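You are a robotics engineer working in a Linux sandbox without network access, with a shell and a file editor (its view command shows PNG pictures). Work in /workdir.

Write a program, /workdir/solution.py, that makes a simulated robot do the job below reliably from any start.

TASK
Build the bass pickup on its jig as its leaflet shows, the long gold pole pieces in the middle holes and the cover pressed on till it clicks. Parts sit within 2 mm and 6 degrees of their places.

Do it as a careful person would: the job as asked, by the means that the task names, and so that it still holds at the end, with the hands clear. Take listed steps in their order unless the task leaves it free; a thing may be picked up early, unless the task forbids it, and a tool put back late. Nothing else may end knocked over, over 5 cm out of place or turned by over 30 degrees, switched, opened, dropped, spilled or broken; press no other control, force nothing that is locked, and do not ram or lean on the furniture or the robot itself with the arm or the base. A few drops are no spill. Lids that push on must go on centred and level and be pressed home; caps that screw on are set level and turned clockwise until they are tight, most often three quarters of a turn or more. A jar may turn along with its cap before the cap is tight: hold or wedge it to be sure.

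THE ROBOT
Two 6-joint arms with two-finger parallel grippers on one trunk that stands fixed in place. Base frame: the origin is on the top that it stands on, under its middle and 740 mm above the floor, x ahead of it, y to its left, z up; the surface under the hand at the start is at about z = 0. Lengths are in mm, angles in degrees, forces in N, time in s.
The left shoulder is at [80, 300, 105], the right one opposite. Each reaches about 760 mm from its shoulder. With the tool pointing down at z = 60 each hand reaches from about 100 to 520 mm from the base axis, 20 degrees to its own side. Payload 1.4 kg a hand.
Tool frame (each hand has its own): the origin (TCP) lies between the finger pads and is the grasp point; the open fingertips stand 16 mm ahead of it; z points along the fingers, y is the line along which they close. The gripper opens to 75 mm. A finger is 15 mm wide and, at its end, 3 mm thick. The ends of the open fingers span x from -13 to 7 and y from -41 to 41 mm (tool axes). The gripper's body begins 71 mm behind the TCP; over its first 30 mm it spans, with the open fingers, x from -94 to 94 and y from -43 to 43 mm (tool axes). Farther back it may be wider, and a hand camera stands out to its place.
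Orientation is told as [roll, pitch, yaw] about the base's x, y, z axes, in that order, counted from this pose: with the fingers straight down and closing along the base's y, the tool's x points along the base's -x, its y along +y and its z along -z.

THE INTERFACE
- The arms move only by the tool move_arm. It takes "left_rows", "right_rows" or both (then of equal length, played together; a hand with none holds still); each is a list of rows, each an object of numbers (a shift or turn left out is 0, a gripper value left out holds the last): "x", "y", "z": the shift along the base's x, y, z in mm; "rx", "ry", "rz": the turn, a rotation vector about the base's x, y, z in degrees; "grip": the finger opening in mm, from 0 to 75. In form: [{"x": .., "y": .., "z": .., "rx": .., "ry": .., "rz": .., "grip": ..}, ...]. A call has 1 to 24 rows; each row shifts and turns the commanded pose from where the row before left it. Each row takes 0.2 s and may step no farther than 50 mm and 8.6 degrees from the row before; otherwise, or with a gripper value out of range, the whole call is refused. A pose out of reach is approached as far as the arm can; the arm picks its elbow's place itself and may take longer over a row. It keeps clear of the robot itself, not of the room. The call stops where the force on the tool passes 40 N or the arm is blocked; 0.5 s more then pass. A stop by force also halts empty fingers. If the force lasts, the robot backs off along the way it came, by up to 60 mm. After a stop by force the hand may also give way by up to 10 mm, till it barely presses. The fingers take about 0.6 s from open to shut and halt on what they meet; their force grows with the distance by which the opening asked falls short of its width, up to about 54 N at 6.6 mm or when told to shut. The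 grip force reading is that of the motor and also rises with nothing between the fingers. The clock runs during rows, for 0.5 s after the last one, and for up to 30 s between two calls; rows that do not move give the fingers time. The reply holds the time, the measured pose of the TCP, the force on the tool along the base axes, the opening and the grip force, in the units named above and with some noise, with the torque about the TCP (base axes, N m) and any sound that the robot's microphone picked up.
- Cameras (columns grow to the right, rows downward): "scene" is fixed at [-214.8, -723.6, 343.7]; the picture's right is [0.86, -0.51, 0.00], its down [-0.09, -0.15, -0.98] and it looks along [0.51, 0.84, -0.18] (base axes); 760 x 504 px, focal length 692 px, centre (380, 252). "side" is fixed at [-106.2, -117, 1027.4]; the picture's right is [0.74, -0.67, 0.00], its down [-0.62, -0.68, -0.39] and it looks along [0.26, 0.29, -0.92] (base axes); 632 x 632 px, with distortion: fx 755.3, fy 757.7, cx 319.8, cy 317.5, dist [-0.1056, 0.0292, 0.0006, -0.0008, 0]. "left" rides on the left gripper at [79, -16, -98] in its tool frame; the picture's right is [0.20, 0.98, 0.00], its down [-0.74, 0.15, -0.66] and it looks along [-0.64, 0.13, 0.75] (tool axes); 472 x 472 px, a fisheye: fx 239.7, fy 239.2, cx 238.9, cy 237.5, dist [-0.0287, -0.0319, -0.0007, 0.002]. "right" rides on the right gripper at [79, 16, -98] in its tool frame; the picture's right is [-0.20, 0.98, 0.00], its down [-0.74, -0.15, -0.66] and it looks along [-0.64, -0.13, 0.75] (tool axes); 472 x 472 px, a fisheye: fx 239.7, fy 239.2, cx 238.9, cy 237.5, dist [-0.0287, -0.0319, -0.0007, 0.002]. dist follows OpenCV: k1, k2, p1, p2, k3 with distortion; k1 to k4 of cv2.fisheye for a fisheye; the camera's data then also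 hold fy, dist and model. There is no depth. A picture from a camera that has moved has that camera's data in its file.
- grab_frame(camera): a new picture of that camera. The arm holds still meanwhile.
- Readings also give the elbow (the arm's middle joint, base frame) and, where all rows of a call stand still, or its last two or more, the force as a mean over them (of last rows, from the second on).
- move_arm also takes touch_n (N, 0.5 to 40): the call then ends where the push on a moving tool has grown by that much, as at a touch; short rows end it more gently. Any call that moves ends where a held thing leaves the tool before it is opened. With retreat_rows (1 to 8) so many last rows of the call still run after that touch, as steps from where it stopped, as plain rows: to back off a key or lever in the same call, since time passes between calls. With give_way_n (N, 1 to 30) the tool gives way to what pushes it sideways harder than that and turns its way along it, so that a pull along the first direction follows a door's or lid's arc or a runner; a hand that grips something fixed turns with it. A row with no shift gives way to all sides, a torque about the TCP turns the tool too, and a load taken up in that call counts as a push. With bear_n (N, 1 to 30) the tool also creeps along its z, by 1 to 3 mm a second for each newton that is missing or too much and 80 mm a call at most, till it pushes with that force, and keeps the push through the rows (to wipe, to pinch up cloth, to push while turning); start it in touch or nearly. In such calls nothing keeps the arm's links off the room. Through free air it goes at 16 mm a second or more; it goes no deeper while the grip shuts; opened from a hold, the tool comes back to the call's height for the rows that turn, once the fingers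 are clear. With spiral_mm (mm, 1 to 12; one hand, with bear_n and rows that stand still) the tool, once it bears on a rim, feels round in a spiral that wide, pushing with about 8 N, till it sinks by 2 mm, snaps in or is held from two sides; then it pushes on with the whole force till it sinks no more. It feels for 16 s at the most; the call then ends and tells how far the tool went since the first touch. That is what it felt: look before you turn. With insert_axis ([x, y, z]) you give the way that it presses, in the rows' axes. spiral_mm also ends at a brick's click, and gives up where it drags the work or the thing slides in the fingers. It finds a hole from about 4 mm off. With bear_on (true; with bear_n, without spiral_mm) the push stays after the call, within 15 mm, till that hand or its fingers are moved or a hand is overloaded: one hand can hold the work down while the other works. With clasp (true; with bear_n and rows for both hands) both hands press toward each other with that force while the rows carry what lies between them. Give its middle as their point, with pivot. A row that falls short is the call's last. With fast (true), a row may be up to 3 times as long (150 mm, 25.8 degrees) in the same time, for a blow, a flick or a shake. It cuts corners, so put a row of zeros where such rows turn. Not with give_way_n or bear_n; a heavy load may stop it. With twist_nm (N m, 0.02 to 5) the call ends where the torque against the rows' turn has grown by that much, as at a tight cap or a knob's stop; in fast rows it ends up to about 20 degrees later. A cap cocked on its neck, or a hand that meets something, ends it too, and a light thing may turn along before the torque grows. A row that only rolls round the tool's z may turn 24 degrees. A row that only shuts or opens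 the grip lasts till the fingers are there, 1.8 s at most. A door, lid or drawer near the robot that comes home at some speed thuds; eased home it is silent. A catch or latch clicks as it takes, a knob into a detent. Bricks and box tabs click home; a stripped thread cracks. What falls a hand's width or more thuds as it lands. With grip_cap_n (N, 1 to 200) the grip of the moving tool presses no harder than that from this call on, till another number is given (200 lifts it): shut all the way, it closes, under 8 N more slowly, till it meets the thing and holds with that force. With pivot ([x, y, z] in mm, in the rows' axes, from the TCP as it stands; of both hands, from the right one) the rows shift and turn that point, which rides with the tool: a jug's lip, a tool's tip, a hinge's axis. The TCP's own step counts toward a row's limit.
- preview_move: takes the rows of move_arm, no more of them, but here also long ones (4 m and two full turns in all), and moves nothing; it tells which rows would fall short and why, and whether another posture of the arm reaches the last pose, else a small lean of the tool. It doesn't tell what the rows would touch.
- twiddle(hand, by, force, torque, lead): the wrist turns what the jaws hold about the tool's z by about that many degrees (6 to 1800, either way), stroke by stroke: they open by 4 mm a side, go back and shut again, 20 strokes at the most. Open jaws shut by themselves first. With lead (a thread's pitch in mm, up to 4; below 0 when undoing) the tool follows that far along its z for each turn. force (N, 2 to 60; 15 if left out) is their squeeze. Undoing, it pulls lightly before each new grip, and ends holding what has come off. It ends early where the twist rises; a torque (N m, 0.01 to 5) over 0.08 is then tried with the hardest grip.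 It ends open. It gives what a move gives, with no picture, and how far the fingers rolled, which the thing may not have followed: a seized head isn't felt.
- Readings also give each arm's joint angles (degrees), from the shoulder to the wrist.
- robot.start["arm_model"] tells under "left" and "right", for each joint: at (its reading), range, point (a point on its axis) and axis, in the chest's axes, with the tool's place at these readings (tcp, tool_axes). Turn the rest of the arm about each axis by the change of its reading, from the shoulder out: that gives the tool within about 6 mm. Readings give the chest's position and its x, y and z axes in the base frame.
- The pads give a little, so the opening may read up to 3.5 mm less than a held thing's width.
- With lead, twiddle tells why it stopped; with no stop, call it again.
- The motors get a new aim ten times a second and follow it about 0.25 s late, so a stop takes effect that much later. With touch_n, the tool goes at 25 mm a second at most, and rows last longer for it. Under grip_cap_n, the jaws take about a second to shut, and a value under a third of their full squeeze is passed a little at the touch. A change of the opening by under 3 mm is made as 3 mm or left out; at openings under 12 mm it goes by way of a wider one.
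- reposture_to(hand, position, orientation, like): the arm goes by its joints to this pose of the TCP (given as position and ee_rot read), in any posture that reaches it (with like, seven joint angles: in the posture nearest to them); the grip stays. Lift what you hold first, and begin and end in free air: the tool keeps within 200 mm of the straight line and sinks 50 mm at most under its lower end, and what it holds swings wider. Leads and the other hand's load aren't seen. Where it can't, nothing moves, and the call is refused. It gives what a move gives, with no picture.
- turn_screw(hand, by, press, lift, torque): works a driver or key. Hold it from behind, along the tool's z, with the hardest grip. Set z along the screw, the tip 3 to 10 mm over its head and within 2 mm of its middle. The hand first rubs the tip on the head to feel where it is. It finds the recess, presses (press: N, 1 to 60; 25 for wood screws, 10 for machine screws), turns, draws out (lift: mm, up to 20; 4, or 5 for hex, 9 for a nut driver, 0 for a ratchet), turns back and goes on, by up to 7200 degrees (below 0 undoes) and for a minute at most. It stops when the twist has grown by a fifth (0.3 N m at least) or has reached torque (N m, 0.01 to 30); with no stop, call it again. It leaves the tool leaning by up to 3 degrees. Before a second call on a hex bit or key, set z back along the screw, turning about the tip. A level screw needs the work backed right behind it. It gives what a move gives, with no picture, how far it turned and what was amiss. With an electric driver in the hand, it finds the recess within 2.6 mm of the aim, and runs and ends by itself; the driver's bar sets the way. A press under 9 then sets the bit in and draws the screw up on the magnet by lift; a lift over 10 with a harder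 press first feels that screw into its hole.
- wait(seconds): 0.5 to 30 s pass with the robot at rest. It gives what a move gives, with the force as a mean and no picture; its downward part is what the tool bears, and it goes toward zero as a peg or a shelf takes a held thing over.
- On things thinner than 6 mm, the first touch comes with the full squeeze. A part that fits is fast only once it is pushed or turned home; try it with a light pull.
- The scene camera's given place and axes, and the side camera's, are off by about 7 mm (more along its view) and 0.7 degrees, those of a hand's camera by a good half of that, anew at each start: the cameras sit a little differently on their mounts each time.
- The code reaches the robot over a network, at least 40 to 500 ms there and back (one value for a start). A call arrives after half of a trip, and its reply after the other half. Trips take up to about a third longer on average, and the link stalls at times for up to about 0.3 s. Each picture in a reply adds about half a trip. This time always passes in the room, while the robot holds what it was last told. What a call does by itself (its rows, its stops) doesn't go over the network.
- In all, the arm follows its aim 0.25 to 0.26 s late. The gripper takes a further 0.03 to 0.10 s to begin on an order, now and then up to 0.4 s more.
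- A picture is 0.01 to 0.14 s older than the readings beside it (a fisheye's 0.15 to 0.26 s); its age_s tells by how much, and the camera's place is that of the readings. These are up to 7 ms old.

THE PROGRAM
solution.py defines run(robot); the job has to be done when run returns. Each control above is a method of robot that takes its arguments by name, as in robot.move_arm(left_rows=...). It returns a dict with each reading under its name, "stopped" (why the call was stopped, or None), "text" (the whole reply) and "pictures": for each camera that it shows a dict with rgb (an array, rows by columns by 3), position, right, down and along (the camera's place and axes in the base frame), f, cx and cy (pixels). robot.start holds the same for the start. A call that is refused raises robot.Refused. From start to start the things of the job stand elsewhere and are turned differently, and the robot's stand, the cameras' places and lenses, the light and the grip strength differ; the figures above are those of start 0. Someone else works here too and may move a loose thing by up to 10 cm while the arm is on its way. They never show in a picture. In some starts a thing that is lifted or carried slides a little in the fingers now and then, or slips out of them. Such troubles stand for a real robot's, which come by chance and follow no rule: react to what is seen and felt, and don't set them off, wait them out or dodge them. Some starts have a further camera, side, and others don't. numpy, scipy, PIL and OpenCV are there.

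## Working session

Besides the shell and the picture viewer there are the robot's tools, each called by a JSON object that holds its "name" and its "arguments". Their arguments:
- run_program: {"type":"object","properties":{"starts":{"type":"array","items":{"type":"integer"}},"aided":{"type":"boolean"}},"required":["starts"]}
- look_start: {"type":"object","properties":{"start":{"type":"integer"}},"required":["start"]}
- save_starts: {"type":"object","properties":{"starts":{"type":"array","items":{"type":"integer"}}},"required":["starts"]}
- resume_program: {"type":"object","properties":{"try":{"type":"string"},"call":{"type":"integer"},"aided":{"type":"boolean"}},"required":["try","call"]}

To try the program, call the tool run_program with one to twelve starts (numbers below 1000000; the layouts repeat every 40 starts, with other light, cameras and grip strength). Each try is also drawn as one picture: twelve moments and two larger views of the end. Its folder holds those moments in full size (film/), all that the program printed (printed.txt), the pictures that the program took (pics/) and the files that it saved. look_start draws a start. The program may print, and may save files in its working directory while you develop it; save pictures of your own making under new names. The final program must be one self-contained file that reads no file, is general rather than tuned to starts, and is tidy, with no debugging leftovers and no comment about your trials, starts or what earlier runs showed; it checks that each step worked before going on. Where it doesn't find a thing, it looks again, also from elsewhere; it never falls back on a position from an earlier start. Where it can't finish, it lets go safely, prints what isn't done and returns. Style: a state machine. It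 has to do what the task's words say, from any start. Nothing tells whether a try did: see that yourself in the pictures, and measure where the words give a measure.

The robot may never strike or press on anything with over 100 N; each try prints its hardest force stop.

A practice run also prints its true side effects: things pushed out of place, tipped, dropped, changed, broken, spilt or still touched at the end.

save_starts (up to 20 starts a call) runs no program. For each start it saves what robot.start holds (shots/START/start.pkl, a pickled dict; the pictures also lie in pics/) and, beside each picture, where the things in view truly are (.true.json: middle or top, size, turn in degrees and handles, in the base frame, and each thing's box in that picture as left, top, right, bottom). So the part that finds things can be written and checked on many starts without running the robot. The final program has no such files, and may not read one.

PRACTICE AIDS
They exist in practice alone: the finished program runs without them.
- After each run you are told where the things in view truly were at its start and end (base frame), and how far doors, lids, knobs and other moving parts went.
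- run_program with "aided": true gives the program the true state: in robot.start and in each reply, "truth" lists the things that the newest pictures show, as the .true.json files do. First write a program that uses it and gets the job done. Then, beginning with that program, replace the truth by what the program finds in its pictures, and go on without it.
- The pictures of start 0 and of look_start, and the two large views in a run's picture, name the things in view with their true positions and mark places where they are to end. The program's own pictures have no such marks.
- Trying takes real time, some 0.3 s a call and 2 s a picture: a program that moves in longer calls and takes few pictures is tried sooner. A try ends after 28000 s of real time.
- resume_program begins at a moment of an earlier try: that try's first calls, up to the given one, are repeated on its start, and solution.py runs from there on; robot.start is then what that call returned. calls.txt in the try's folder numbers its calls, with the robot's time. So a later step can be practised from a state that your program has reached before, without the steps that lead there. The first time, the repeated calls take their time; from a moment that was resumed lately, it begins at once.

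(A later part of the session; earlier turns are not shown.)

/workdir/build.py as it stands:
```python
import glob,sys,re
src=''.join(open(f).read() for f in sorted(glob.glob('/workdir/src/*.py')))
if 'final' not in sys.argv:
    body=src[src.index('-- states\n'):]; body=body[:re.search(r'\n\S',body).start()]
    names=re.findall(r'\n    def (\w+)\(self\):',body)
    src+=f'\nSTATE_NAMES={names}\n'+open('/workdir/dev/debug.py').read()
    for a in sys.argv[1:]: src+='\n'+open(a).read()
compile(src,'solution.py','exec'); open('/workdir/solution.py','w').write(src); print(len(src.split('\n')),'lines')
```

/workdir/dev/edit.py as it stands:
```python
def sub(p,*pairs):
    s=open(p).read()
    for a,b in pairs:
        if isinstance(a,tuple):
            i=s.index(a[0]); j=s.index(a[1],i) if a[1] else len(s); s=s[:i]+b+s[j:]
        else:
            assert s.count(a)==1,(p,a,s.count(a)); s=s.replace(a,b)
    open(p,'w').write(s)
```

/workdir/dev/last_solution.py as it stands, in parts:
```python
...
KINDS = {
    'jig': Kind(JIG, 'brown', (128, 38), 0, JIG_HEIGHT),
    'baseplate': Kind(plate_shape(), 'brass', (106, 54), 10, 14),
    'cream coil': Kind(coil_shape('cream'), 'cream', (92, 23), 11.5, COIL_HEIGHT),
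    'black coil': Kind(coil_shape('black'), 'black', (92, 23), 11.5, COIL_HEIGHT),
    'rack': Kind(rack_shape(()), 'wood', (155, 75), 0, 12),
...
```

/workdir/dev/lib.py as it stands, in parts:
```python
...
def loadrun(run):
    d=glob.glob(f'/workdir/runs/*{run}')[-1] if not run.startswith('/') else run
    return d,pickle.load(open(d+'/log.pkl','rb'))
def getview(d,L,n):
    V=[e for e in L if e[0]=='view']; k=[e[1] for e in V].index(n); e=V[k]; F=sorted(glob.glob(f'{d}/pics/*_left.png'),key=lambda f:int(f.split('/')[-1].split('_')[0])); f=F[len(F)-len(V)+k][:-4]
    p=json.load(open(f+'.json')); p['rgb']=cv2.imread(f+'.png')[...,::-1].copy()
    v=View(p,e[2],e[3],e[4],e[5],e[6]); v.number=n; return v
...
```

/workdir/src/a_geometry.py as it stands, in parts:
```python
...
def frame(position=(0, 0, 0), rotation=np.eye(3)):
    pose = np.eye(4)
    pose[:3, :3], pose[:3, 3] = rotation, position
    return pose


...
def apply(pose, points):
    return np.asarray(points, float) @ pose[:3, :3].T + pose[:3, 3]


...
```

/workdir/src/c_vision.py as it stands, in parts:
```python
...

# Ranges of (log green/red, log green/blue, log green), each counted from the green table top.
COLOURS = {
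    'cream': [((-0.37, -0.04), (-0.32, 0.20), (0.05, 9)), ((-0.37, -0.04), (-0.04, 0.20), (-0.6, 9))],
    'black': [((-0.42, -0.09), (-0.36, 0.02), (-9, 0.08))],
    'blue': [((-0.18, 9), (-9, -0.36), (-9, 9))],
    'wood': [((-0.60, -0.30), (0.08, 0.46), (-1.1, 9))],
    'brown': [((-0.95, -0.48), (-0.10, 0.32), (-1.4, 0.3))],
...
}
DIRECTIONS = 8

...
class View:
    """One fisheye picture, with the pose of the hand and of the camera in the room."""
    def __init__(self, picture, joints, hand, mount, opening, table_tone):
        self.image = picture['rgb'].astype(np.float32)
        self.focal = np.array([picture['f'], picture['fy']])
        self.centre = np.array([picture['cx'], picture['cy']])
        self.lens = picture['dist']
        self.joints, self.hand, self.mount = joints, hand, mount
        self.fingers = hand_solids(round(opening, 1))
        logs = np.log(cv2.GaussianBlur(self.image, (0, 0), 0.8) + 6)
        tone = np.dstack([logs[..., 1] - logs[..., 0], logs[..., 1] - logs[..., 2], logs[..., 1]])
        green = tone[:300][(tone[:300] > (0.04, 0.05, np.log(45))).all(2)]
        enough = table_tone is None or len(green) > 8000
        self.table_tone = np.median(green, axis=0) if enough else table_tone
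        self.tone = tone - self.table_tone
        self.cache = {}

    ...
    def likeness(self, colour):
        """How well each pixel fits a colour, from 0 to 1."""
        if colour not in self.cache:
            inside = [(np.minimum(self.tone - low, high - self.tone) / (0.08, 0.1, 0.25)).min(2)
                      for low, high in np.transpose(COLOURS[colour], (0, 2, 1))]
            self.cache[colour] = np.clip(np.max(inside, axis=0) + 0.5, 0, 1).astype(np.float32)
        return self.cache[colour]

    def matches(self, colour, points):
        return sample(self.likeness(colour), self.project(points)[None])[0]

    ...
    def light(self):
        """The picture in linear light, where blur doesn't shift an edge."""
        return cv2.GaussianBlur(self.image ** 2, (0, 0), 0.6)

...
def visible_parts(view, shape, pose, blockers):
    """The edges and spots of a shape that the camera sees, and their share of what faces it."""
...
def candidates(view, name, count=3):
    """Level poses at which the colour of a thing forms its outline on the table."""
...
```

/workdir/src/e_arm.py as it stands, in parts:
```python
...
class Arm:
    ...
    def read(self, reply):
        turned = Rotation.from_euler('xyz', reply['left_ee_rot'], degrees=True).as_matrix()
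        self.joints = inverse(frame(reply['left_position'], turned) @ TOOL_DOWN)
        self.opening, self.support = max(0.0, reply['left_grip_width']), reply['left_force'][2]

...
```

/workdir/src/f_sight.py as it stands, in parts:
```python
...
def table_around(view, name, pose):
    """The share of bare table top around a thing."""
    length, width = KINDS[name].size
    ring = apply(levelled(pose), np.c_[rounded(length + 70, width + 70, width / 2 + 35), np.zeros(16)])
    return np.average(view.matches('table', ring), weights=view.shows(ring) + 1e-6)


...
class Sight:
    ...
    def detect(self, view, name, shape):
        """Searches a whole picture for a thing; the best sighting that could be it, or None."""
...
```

View /workdir/pics/a.png

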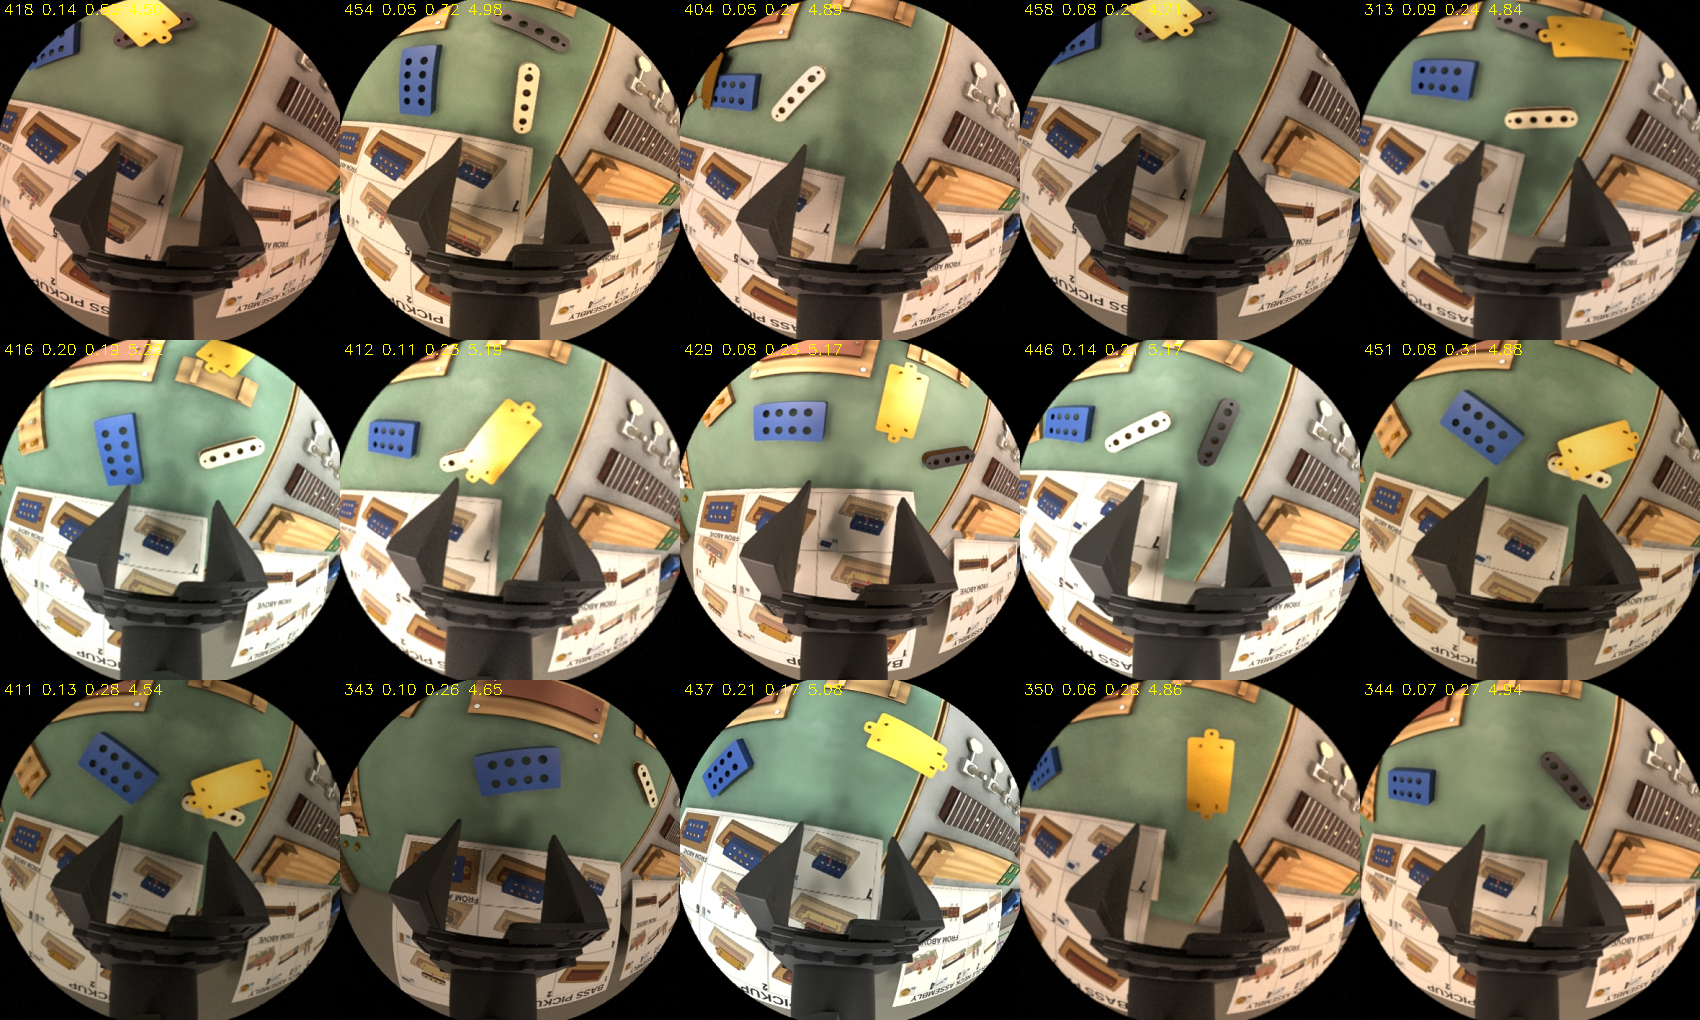

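```bash
cd /workdir && cat > dev/t53.py <<'E'
exec(open('/workdir/dev/lib.py').read())
R,files=pickle.load(open('/workdir/dev/light.pkl','rb'))
def tone_of(im):
    logs=np.log(cv2.GaussianBlur(im,(0,0),0.8)+6); return np.dstack([logs[...,1]-logs[...,0],logs[...,1]-logs[...,2],logs[...,1]])
out=[]
for s,f in sorted(files.items()):
    im=cv2.imread(f)[...,::-1].astype(np.float32); t=tone_of(im)[:300].reshape(-1,3); ok=(im[:300].max(2)<250).ravel()
    g=t[ok&(t>(-0.15,0.05,np.log(40))).all(1)&(np.abs(t[:,0]+t[:,1]-0.38)<0.2)]
    m=np.median(g,axis=0); near=g[(np.abs(g-m)[:,:2]<0.06).all(1)]
    out.append((s,len(g),len(near),*m,*np.median(near,axis=0)))
out=np.array(out); 
print(np.percentile(out[:,1:],[0,2,50,98,100],axis=0))
print('sum',np.percentile(out[:,3]+out[:,4],[0,2,50,98,100]))
print(out[np.argsort(out[:,3])[:6]])
d,L=loadrun('028_start208'); v=getview(d,L,8); t=tone_of(v.image)[20:200,60:260].reshape(-1,3); G=v.image[20:200,60:260].reshape(-1,3)
for a in range(170,256,10):
    m=(G[:,1]>=a)&(G[:,1]<a+10)&(t[:,0]>-.05)&(t[:,1]<.4); print(a,m.sum(),np.median(t[m],axis=0) if m.any() else '',np.median(G[m],axis=0) if m.any() else '')
print(np.bincount(v.image[...,0].astype(int).ravel())[240:])
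E
python dev/t53.py
```

```text
[[43255.00 40368.00    -0.00     0.16     4.54     0.00     0.16     4.54]
 [44156.40 41038.44     0.06     0.17     4.67     0.06     0.17     4.68]
 [53928.00 49763.00     0.13     0.24     4.86     0.13     0.24     4.87]
 [70865.52 66124.88     0.20     0.29     5.17     0.21     0.29     5.17]
 [72953.00 66948.00     0.24     0.31     5.41     0.24     0.31     5.42]]
sum [ 0.29  0.31  0.37  0.42  0.44]
[[  418.00 44000.00 42755.00    -0.00     0.29     4.73     0.00     0.29     4.73]
 [  454.00 43255.00 40368.00     0.04     0.31     5.00     0.04     0.31     5.00]
 [  208.00 51366.00 48879.00     0.04     0.28     5.41     0.04     0.28     5.42]
 [  404.00 55912.00 53712.00     0.04     0.27     4.92     0.04     0.27     4.92]
 [  350.00 54036.00 51221.00     0.05     0.28     4.85     0.06     0.28     4.86]
 [  206.00 51666.00 48640.00     0.07     0.29     4.71     0.07     0.29     4.71]]
170 373 [ 0.03  0.26  5.20] [ 169.00  175.00  133.00]
180 674 [ 0.05  0.27  5.26] [ 176.00  185.00  140.00]
190 752 [ 0.05  0.27  5.30] [ 185.00  194.00  147.00]
200 854 [ 0.05  0.27  5.35] [ 194.50  205.00  155.00]
210 842 [ 0.05  0.27  5.40] [ 204.00  215.00  162.00]
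220 1360 [ 0.05  0.27  5.44] [ 214.00  225.00  171.00]
230 1296 [ 0.04  0.26  5.48] [ 225.00  234.00  179.00]
240 848 [ 0.03  0.25  5.52] [ 236.00  245.00  189.00]
250 22955 [ 0.00  0.17  5.56] [ 255.00  255.00  214.00]
[   919    945   1036   1146   1243   1257   1330   1593   1729   1957   2105   2227   2647   4969  12795  46039]
```

```bash
cd /workdir && cp src/c_vision.py dev/c_vision_old.py && python - <<'E'
exec(open('dev/edit.py').read())
sub('src/c_vision.py',
("""# Ranges of (log green/red, log green/blue, log green), each counted from the green table top.
""","""# A tone is (log green/red, log green/blue, log green); the ranges count from the green table top.
TONES = np.array([(-1, 0, 0), (1, 1, 1), (0, -1, 0)], np.float32)
"""),
(("        logs = np.log(cv2.GaussianBlur","        enough = table_tone"),"""        soft = cv2.GaussianBlur(self.image, (0, 0), 0.8)
        tone, self.burnt = np.log(soft + 6) @ TONES, soft > 247
        is_green = (tone > (-0.15, 0.05, np.log(40))).all(2) & (np.abs(tone[..., 0] + tone[..., 1] - 0.37) < 0.15)
        green = tone[is_green & ~self.burnt.any(2)]
"""),
(('''        """How well each pixel fits a colour''',"        return self.cache[colour]"),'''        """How well each pixel fits a colour, from 0 to 1; a burnt-out channel may truly be brighter."""
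        if colour not in self.cache:
            least, most = (self.tone + 0.35 * self.burnt @ bound(TONES, 0) for bound in (np.minimum, np.maximum))
            inside = [(np.minimum(most - low, high - least) / (0.08, 0.1, 0.25)).min(2)
                      for low, high in np.transpose(COLOURS[colour], (0, 2, 1))]
            surest = 1 - 0.1 * self.burnt.sum(2)
            self.cache[colour] = np.clip(np.max(inside, axis=0) + 0.5, 0, surest).astype(np.float32)
'''))
E
cat > dev/t54.py <<'E'
# synthetic lighting test of colour candidates
exec(open('/workdir/dev/lib.py').read())
import random
if 'old' in sys.argv: exec(open('/workdir/dev/c_vision_old.py').read())
def cases():
    random.seed(1); C=[]
    for d in sorted(glob.glob('/workdir/runs/02[368]_*')):
        if not os.path.exists(d+'/log.pkl') or '208' in d: continue
        by={}
        for l in open(d+'/log.txt'):
            m=re.match(r'\s+detect@(\d+) ([a-z ]+) \[(.*)\] sup (\S+) col (\S+) seen (\S+) d(\d+)',l)
            if m and float(m[4])>.85 and float(m[6])>.8 and int(m[7])<330: by.setdefault(m[2],[]).append((d,int(m[1]),m[2],np.array(m[3].split(),float)))
        for k in by: C.append(random.choice(by[k]))
    return C
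def relight(v,t0,t1,g):
    t=v.table_tone; G=np.exp(g-t[2]) if g else 1
    gain=G*np.exp([0 if t0 is None else t[0]-t0,0,0 if t1 is None else t[1]-t1])
    im=np.clip(v.image*gain,0,255).round()
    p=dict(rgb=im,f=v.focal[0],fy=v.focal[1],cx=v.centre[0],cy=v.centre[1],dist=v.lens)
    w=View(p,v.joints,v.hand,v.mount,75,None); w.fingers=v.fingers; return w
VAR={'same':(None,None,None),'b5.3':(None,None,5.3),'b5.5':(None,None,5.5),'b5.5w':(0.03,.29,5.5),'b5.5c':(.22,.17,5.5),'warm':(-.03,.33,4.75),'dark':(None,None,4.45)}
if __name__=='__main__':
    res={}; last=None
    for d,n,name,p in cases():
        if d!=last: _,L=loadrun(d); last=d
        v=getview(d,L,n); pose=frame(p[:3],Rotation.from_euler('xyz',p[3:],degrees=True).as_matrix())
        for k,a in VAR.items():
            w=relight(v,*a); c=candidates(w,name)
            spots=visible_parts(w,KINDS[name].shape,pose,())[1]
            col=np.concatenate([w.matches(cc,apply(pose,pts)) for cc,pts in spots]).mean()
            res.setdefault((name,k),[]).append((any(norm((x-pose)[:2,3])<18 for x in c),col>.55,table_around(w,name,pose)>.15,len(c)))
    for name in KINDS:
        print('%-11s'%name,len(res[name,'same']),' '.join('%s %d/%d(%.1f)'%(k,np.array(res[name,k])[:,0].sum(),np.array(res[name,k])[:,:3].all(1).sum(),np.array(res[name,k])[:,3].mean()) for k in VAR))
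E
(python dev/t54.py old > /tmp/o.txt 2>&1 &) ; python dev/t54.py; sleep 5; cat /tmp/o.txt
```

```text
jig         33 same 33/33(2.9) b5.3 29/29(3.0) b5.5 25/25(2.9) b5.5w 25/25(2.9) b5.5c 27/27(2.9) warm 33/33(2.9) dark 33/33(3.0)
baseplate   33 same 31/31(2.9) b5.3 31/31(3.0) b5.5 31/31(3.0) b5.5w 31/31(2.9) b5.5c 31/31(3.0) warm 31/31(3.0) dark 31/31(3.0)
cream coil  33 same 31/31(3.0) b5.3 30/29(3.0) b5.5 29/28(2.8) b5.5w 29/28(2.7) b5.5c 30/29(2.8) warm 33/33(3.0) dark 33/33(3.0)
black coil  33 same 32/30(3.0) b5.3 32/30(3.0) b5.5 32/30(3.0) b5.5w 32/30(3.0) b5.5c 32/30(3.0) warm 32/30(3.0) dark 32/30(3.0)
rack        33 same 33/33(3.0) b5.3 33/33(3.0) b5.5 33/33(2.9) b5.5w 32/32(2.8) b5.5c 33/33(2.9) warm 33/33(3.0) dark 33/33(3.0)
cover       33 same 33/33(3.0) b5.3 33/33(3.0) b5.5 33/33(3.0) b5.5w 33/33(3.0) b5.5c 33/33(3.0) warm 33/33(3.0) dark 33/33(3.0)
numpy/_core/fromnumeric.py:3860: RuntimeWarning: Mean of empty slice.
  return _methods._mean(a, axis=axis, dtype=dtype,
numpy/_core/_methods.py:136: RuntimeWarning: invalid value encountered in divide
  ret = um.true_divide(
jig         33 same 33/33(2.9) b5.3 33/30(2.8) b5.5 33/29(2.8) b5.5w 33/23(2.8) b5.5c 33/29(2.8) warm 11/7(0.7) dark 33/33(3.0)
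baseplate   33 same 31/31(2.9) b5.3 30/30(2.9) b5.5 30/28(2.8) b5.5w 26/19(2.4) b5.5c 31/29(2.9) warm 28/6(2.3) dark 31/31(3.0)
cream coil  33 same 33/33(3.0) b5.3 33/33(3.0) b5.5 31/28(3.0) b5.5w 27/25(2.7) b5.5c 31/30(3.0) warm 2/2(2.7) dark 33/33(3.0)
black coil  33 same 32/30(3.0) b5.3 32/30(3.0) b5.5 32/30(3.0) b5.5w 32/30(3.0) b5.5c 32/30(3.0) warm 10/8(1.6) dark 32/30(3.0)
rack        33 same 33/33(3.0) b5.3 32/28(2.9) b5.5 25/9(2.5) b5.5w 23/2(2.5) b5.5c 27/12(2.6) warm 29/14(2.2) dark 33/33(3.0)
cover       33 same 33/33(3.0) b5.3 33/33(3.0) b5.5 33/33(3.0) b5.5w 33/33(3.0) b5.5c 33/33(3.0) warm 33/6(1.7) dark 33/33(3.0)
```

```bash
cd /workdir && python - <<'E'
exec(open('dev/edit.py').read())
sub('src/c_vision.py',
(('''        """How well each pixel fits a colour''',"        return self.cache[colour]"),'''        """How well each pixel fits a colour, from 0 to 1; a burnt-out channel may truly be brighter."""
        if colour not in self.cache:
            lost = 0.35 * self.burnt * (colour in BRIGHT)
            least, most = (self.tone + lost @ bound(TONES, 0) for bound in (np.minimum, np.maximum))
            inside = [(np.minimum(most - low, high - least) / (0.08, 0.1, 0.25)).min(2)
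                      for low, high in np.transpose(COLOURS[colour], (0, 2, 1))]
            self.cache[colour] = np.clip(np.max(inside, axis=0) + 0.5, 0, 1 - 0.3 * lost.sum(2)).astype(np.float32)
'''),
("DIRECTIONS = 8","BRIGHT = ('wood', 'brass', 'cream')\nDIRECTIONS = 8"))
E
sed -i "s/^if 'old' in sys.argv.*/if 'old' in sys.argv: exec(open('\/workdir\/dev\/c_vision_old.py').read())\nif 'nocream' in sys.argv: BRIGHT=('wood','brass')/" dev/t54.py
(python dev/t54.py nocream > /tmp/o.txt 2>&1 &) ; python dev/t54.py | grep "jig\|cream\|rack\|base"; sleep 5; grep cream /tmp/o.txt
```

```text
jig         33 same 33/33(2.9) b5.3 33/33(2.8) b5.5 33/33(2.8) b5.5w 33/33(2.7) b5.5c 33/33(2.8) warm 33/33(2.9) dark 33/33(3.0)
baseplate   33 same 31/31(2.9) b5.3 31/31(3.0) b5.5 31/31(3.0) b5.5w 31/31(2.9) b5.5c 31/31(3.0) warm 31/31(3.0) dark 31/31(3.0)
cream coil  33 same 33/32(3.0) b5.3 33/32(3.0) b5.5 32/31(3.0) b5.5w 31/30(3.0) b5.5c 30/29(3.0) warm 33/33(3.0) dark 33/33(3.0)
rack        33 same 33/33(3.0) b5.3 33/33(3.0) b5.5 33/33(3.0) b5.5w 32/32(2.9) b5.5c 33/33(3.0) warm 33/33(3.0) dark 33/33(3.0)
cream coil  33 same 33/33(3.0) b5.3 33/33(3.0) b5.5 32/32(3.0) b5.5w 29/8(2.8) b5.5c 32/32(3.0) warm 33/33(3.0) dark 33/33(3.0)
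```

```bash
cd /workdir && sed -i 's/0, 1 - 0.3 \* lost.sum(2)).astype/0, 1).astype/' src/c_vision.py && python dev/t54.py | grep "cream\|rack\|base"
```

```text
baseplate   33 same 31/31(2.9) b5.3 31/31(3.0) b5.5 31/31(3.0) b5.5w 31/31(3.0) b5.5c 31/31(3.0) warm 31/31(3.0) dark 31/31(3.0)
cream coil  33 same 33/33(3.0) b5.3 33/33(3.0) b5.5 32/32(3.0) b5.5w 31/31(3.0) b5.5c 32/32(3.0) warm 33/33(3.0) dark 33/33(3.0)
rack        33 same 33/33(3.0) b5.3 33/33(3.0) b5.5 33/33(3.0) b5.5w 32/32(2.9) b5.5c 33/33(3.0) warm 33/33(3.0) dark 33/33(3.0)
```

```bash
cd /workdir && cat dev/t43.py; for r in runs/02[368]_*; do echo -n "$(basename $r):$(grep -c 'pole did not go in' $r/log.txt)/$(grep -c 'STATE seek' $r/log.txt) "; done
```

```text
exec(open('/workdir/dev/lib.py').read())
import re
rows=[]
for d in sorted(glob.glob('/workdir/runs/02[023]_*')+glob.glob('/workdir/runs/016_*')):
    try: L=pickle.load(open(d+'/log.pkl','rb'))
    except Exception: continue
    lines=open(d+'/log.txt').read().split('\n'); step=0; first=set(); F=None
    for l in lines:
        m=re.match(r'STATE (\w+) (\d+)',l)
        if m: st,step=m.group(1),int(m.group(2))
        m=re.search(r'fit@(\d+)',l)
        if m: n=int(m.group(1))
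        m=re.search(r' F \[(.*?)\]',l)
        if m: F=[float(x) for x in m.group(1).split(',')]
        if '>align error' in l: ae=np.array(re.findall(r'-?\d+\.\d+',l),float)
        if '>insert error' in l and 3<=step<=10:
            e=np.array(re.findall(r'-?\d+\.\d+',l),float)
            fs=fitsof(L,n); hand=fs[-1][3]; base=fs[-1][10][0]; R=base[:3,:3]
            pole=fs[0][10][0] if fs[0][10][1]>.5 else fs[0][6]
            held=inv(fs[0][3])@pole
            hole=min(HOLES,key=lambda x:norm(apply(base,(x,0,0))[:2]-(hand@held)[:2,3]))
            off=(hand@held)[:3,3]-apply(base,(hole,0,0)); eh=hand[:3,:3].T@(off*(1,1,0))
            rows.append((d.split('/')[-1],step,step not in first,e[2],eh[0],eh[1],F[2],*held[:3,3])); first.add(step)
np.set_printoptions(precision=1)
ok=[r for r in rows if r[3]<11]; bad=[r for r in rows if r[3]>=11]
print(len(ok),len(bad),'first bad',sum(r[2] for r in bad))
for r in bad:
    if r[2]: print(r[0],r[1],np.array(r[3:]))
A=np.array([r[3:] for r in ok]); print('ok mean',A.mean(0),'sd',A.std(0))
for d in sorted({r[0] for r in ok}):
    A=np.array([r[3:] for r in ok if r[0]==d]); print(d,len(A),A[:,1].round(1),'y',A[:,2].mean().round(1))
023_start1:0/0 023_start12:1/0 023_start13:0/0 023_start15:0/0 023_start16:0/0 023_start18:2/0 023_start20:1/0 023_start23:4/0 023_start25:0/0 023_start27:2/0 023_start31:10/0 023_start35:2/0 026_start59:1/0 026_start64:5/1 026_start66:0/0 026_start71:3/0 026_start72:1/0 026_start73:1/0 026_start74:0/0 026_start76:0/0 026_start77:2/0 026_start78:1/0 026_start97:0/0 028_start201:1/0 028_start202:1/0 028_start203:1/0 028_start204:0/0 028_start205:0/0 028_start206:2/1 028_start207:3/1 028_start208:0/0 028_start209:2/1 028_start210:3/2 028_start98:4/2 
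```

```bash
cd /workdir && sed -e "s#glob.glob('/workdir/runs/02\[023\]_\*')+glob.glob('/workdir/runs/016_\*')#glob.glob('/workdir/runs/02[368]_*')#" -e '/^for d in sorted({r/,$d' -e "s/held\[:3,3\]))/held[:3,3],*ae[[0,1,2,6]],*(hand[:3,:3].T@(np.array(F)*(1,1,0)))[:2]))/" dev/t43.py > dev/t55.py && cat >> dev/t55.py <<'E'
B=np.array([r[3:] for r in bad if r[2]]); print('bad mean',B.mean(0),'sd',B.std(0))
for s in range(3,11): print(s,sum(r[1]==s and r[2] for r in bad),sum(r[1]==s and r[2] for r in ok),end='; ')
E
python dev/t55.py; grep -A4 "STATE seek" runs/028_*/log.txt | grep "#" | sed -E 's/.*028_//; s/log.txt//; s/\{.*\}//' | cut -c1-260
```

```text
258 57 first bad 34
023_start12 7 [15.6  1.2  1.2 13.1  2.4 -0.0 29.8 -0.0  0.6 -0.8  0.3 -1.7 -0.3]
023_start18 6 [15.0  1.3 -0.8 13.1  2.5 -0.1 30.2 -0.4 -0.3  0.6  0.1 -2.6  3.7]
023_start18 10 [16.3  1.2 -0.7 14.4  1.6 -0.0 30.6 -0.3 -0.2 -1.0  0.3 -3.1  2.1]
023_start20 8 [16.3  0.0 -1.2 13.3  2.9 -0.0 30.4 -0.3 -0.2  0.3  0.2 -3.0 -1.0]
023_start23 3 [15.2  1.2  0.5 13.6  2.2 -0.0 27.6 -0.0  0.8 -0.8  0.3 -2.9  0.7]
023_start23 5 [15.3  1.1 -0.7 15.9  1.3 -0.0 29.0 -0.5 -0.1  0.5  0.1 -3.7  1.3]
023_start23 9 [15.9  1.5 -0.4 17.4  2.0 -0.0 30.9  0.8 -0.2  0.9  0.4 -2.6  1.5]
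023_start27 7 [15.6 -1.2 -0.7 12.2  4.8 -0.0 31.5  0.3  0.5 -0.8  0.3 -4.1 -1.5]
023_start27 9 [15.6  1.9  0.4 14.7  1.9  0.0 33.2  0.1 -0.5  1.2  0.1 -3.6 -1.4]
023_start31 5 [14.5  0.8  0.0 13.6  3.5 -0.0 28.8 -0.1 -0.3 -0.3  0.2 -4.3 -0.2]
023_start35 5 [15.6  0.9  0.4 14.6  1.4 -0.0 27.5  0.1  0.2  0.6  0.5 -5.3  0.4]
026_start59 10 [15.9  1.2 -0.1 16.8  1.4 -0.0 30.9 -0.2 -0.3  0.8  0.1 -3.4  0.4]
026_start64 3 [15.1  0.2 -0.4 14.0  3.7  0.0 26.2  0.2 -0.3  0.5  0.1 -3.7  0.3]
026_start64 5 [14.6  1.0 -0.5 13.2  3.7  0.1 30.2 -0.4  0.1  0.3  0.4 -1.0  2.5]
026_start64 7 [15.8 -0.1 -1.2  3.2  7.7 -0.0 28.5  0.7 -0.2  0.5  0.2  1.1  1.9]
026_start64 9 [15.8  0.2 -1.4 14.1  3.8 -0.0 30.7  0.7 -0.6 -0.4  0.1 -2.6  2.3]
026_start71 4 [15.6  0.9 -1.0 14.7  3.8 -0.0 29.2  0.2  0.0  0.0  0.3 -1.5  4.3]
026_start71 5 [14.0  0.4 -0.5 12.9  2.4  0.0 29.1  0.0 -0.6  0.2  0.5 -3.0 -1.7]
026_start71 7 [15.5  1.6  0.6 14.8  5.7 -0.0 26.9 -0.6  0.0 -0.5  0.7 -2.6 -1.3]
026_start72 6 [15.8  1.2 -1.2 14.3  1.4  0.0 27.2 -0.5 -0.2  0.7  0.2 -4.1  3.5]
026_start73 5 [14.7  1.1  0.1 14.0  2.2 -0.0 30.3 -0.3 -0.3  0.6  0.3 -3.1 -1.6]
026_start77 4 [15.7 -0.6  1.5 13.7  1.2 -0.0 28.0 -0.1  0.7  1.2  0.2 -3.5  2.9]
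026_start77 7 [15.5  1.5  0.6 14.5  0.1 -0.0 29.6 -0.5 -0.0  0.6  0.2 -4.7 -1.7]
026_start78 6 [15.1  0.5 -0.5 13.0  2.6 -0.0 31.5  0.1 -0.5 -0.7  0.2 -3.6  2.7]
028_start201 3 [15.6  1.1  1.0 14.3  5.4  0.0 29.2 -0.4  0.5 -0.5  0.2 -4.3 -0.5]
028_start202 8 [15.3  1.2  0.0 14.6  2.2  0.1 31.9 -0.2  0.4  1.4  0.3 -3.1  1.7]
028_start203 3 [15.5  1.3  0.2 14.5  3.7  0.0 28.1 -0.4 -0.5  0.6  0.1 -2.8 -0.8]
028_start206 3 [15.1  0.7  0.4 15.1  3.3 -0.0 27.8  0.5  0.1 -0.4  0.5 -3.9 -0.4]
028_start207 4 [14.5  0.3 -0.6 13.7  1.1 -0.0 27.8 -0.1 -0.6  0.2  0.0 -3.2  1.0]
028_start207 8 [15.5  1.4  0.3 14.8  2.5 -0.0 31.7 -0.6  0.3 -0.3  0.2 -3.6  1.0]
028_start209 6 [15.2  0.6 -0.8 13.4  2.0 -0.0 29.0 -0.2 -0.2  1.4  0.1 -2.6  3.0]
028_start210 5 [15.1  0.5 -0.0 13.7  0.9 -0.0 27.8 -0.1 -0.0  0.1  0.7 -4.1 -1.6]
028_start98 5 [14.5  0.6  1.4 13.3 -0.1 -0.0 28.2  0.3  0.6 -0.3  0.1 -3.2  0.4]
028_start98 9 [16.4  1.7 -0.3 16.7  0.6 -0.0 30.6 -0.3  0.4  0.4  0.3 -3.8  3.1]
ok mean [ 5.5 -0.1 -0.0  3.6  2.7 -0.0 29.5  0.1  0.0  0.1  0.2 -0.2  1.0] sd [ 0.8  0.3  0.2  1.0  1.5  0.0  1.6  0.3  0.3  0.7  0.1  0.9  0.6]
bad mean [15.4  0.8 -0.1 13.9  2.6 -0.0 29.4 -0.1 -0.0  0.2  0.3 -3.2  0.8] sd [ 0.5  0.7  0.8  2.2  1.6  0.0  1.6  0.4  0.4  0.7  0.2  1.1  1.8]
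3 5 28; 4 3 30; 5 8 25; 6 4 28; 7 5 27; 8 3 29; 9 4 28; 10 2 30; start206/-   #134 t317 move n3  [272.7, 137.3, 63.8] F [0.9, 0.9, 2.8] g 8.1 57.0 stopped in row 3 (left hand): it sank and bears again, or is held from two sides; the commanded pose is now the measured one the left tool went since the first touch: [1.7, 1.6, 
start207/-   #147 t276 move n3  [274.0, 281.3, 63.1] F [1.0, -0.8, 2.1] g 8.2 53.3 stopped in row 3 (left hand): it sank and bears again, or is held from two sides; the commanded pose is now the measured one the left tool went since the first touch: [3.2, 1.4,
start209/-   #204 t398 move n3  [237.7, 61.5, 75.7] F [-3.4, 8.4, 8.8] g 8.1 53.2  the left tool went since the first touch: [1.5, -0.1, -0.1]
start210/-   #170 t335 move n3  [242.7, 134.8, 73.6] F [4.6, -5.1, 8.3] g 8.0 53.9  the left tool went since the first touch: [-1.6, -0.4, 0.1]
start210/-   #181 t368 move n3  [243.0, 131.3, 65.4] F [0.9, -0.1, 1.0] g 8.0 53.9 stopped in row 3 (left hand): it sank and bears again, or is held from two sides; the commanded pose is now the measured one the left tool went since the first touch: [0.8, -2.4
start98/-   #438 t372 move n3  [200.1, 158.5, 74.5] F [4.3, -4.7, 8.3] g 8.1 60.1  the left tool went since the first touch: [-1.7, -0.8, 0.1]
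start98/-   #448 t394 move n3  [203.5, 157.7, 65.4] F [0.2, 0.4, 2.0] g 8.1 59.7 stopped in row 3 (left hand): it sank and bears again, or is held from two sides; the commanded pose is now the measured one the left tool went since the first touch: [3.1, 1.4, -
```

```bash
cd /workdir && python build.py
```

```text
1532 lines
```

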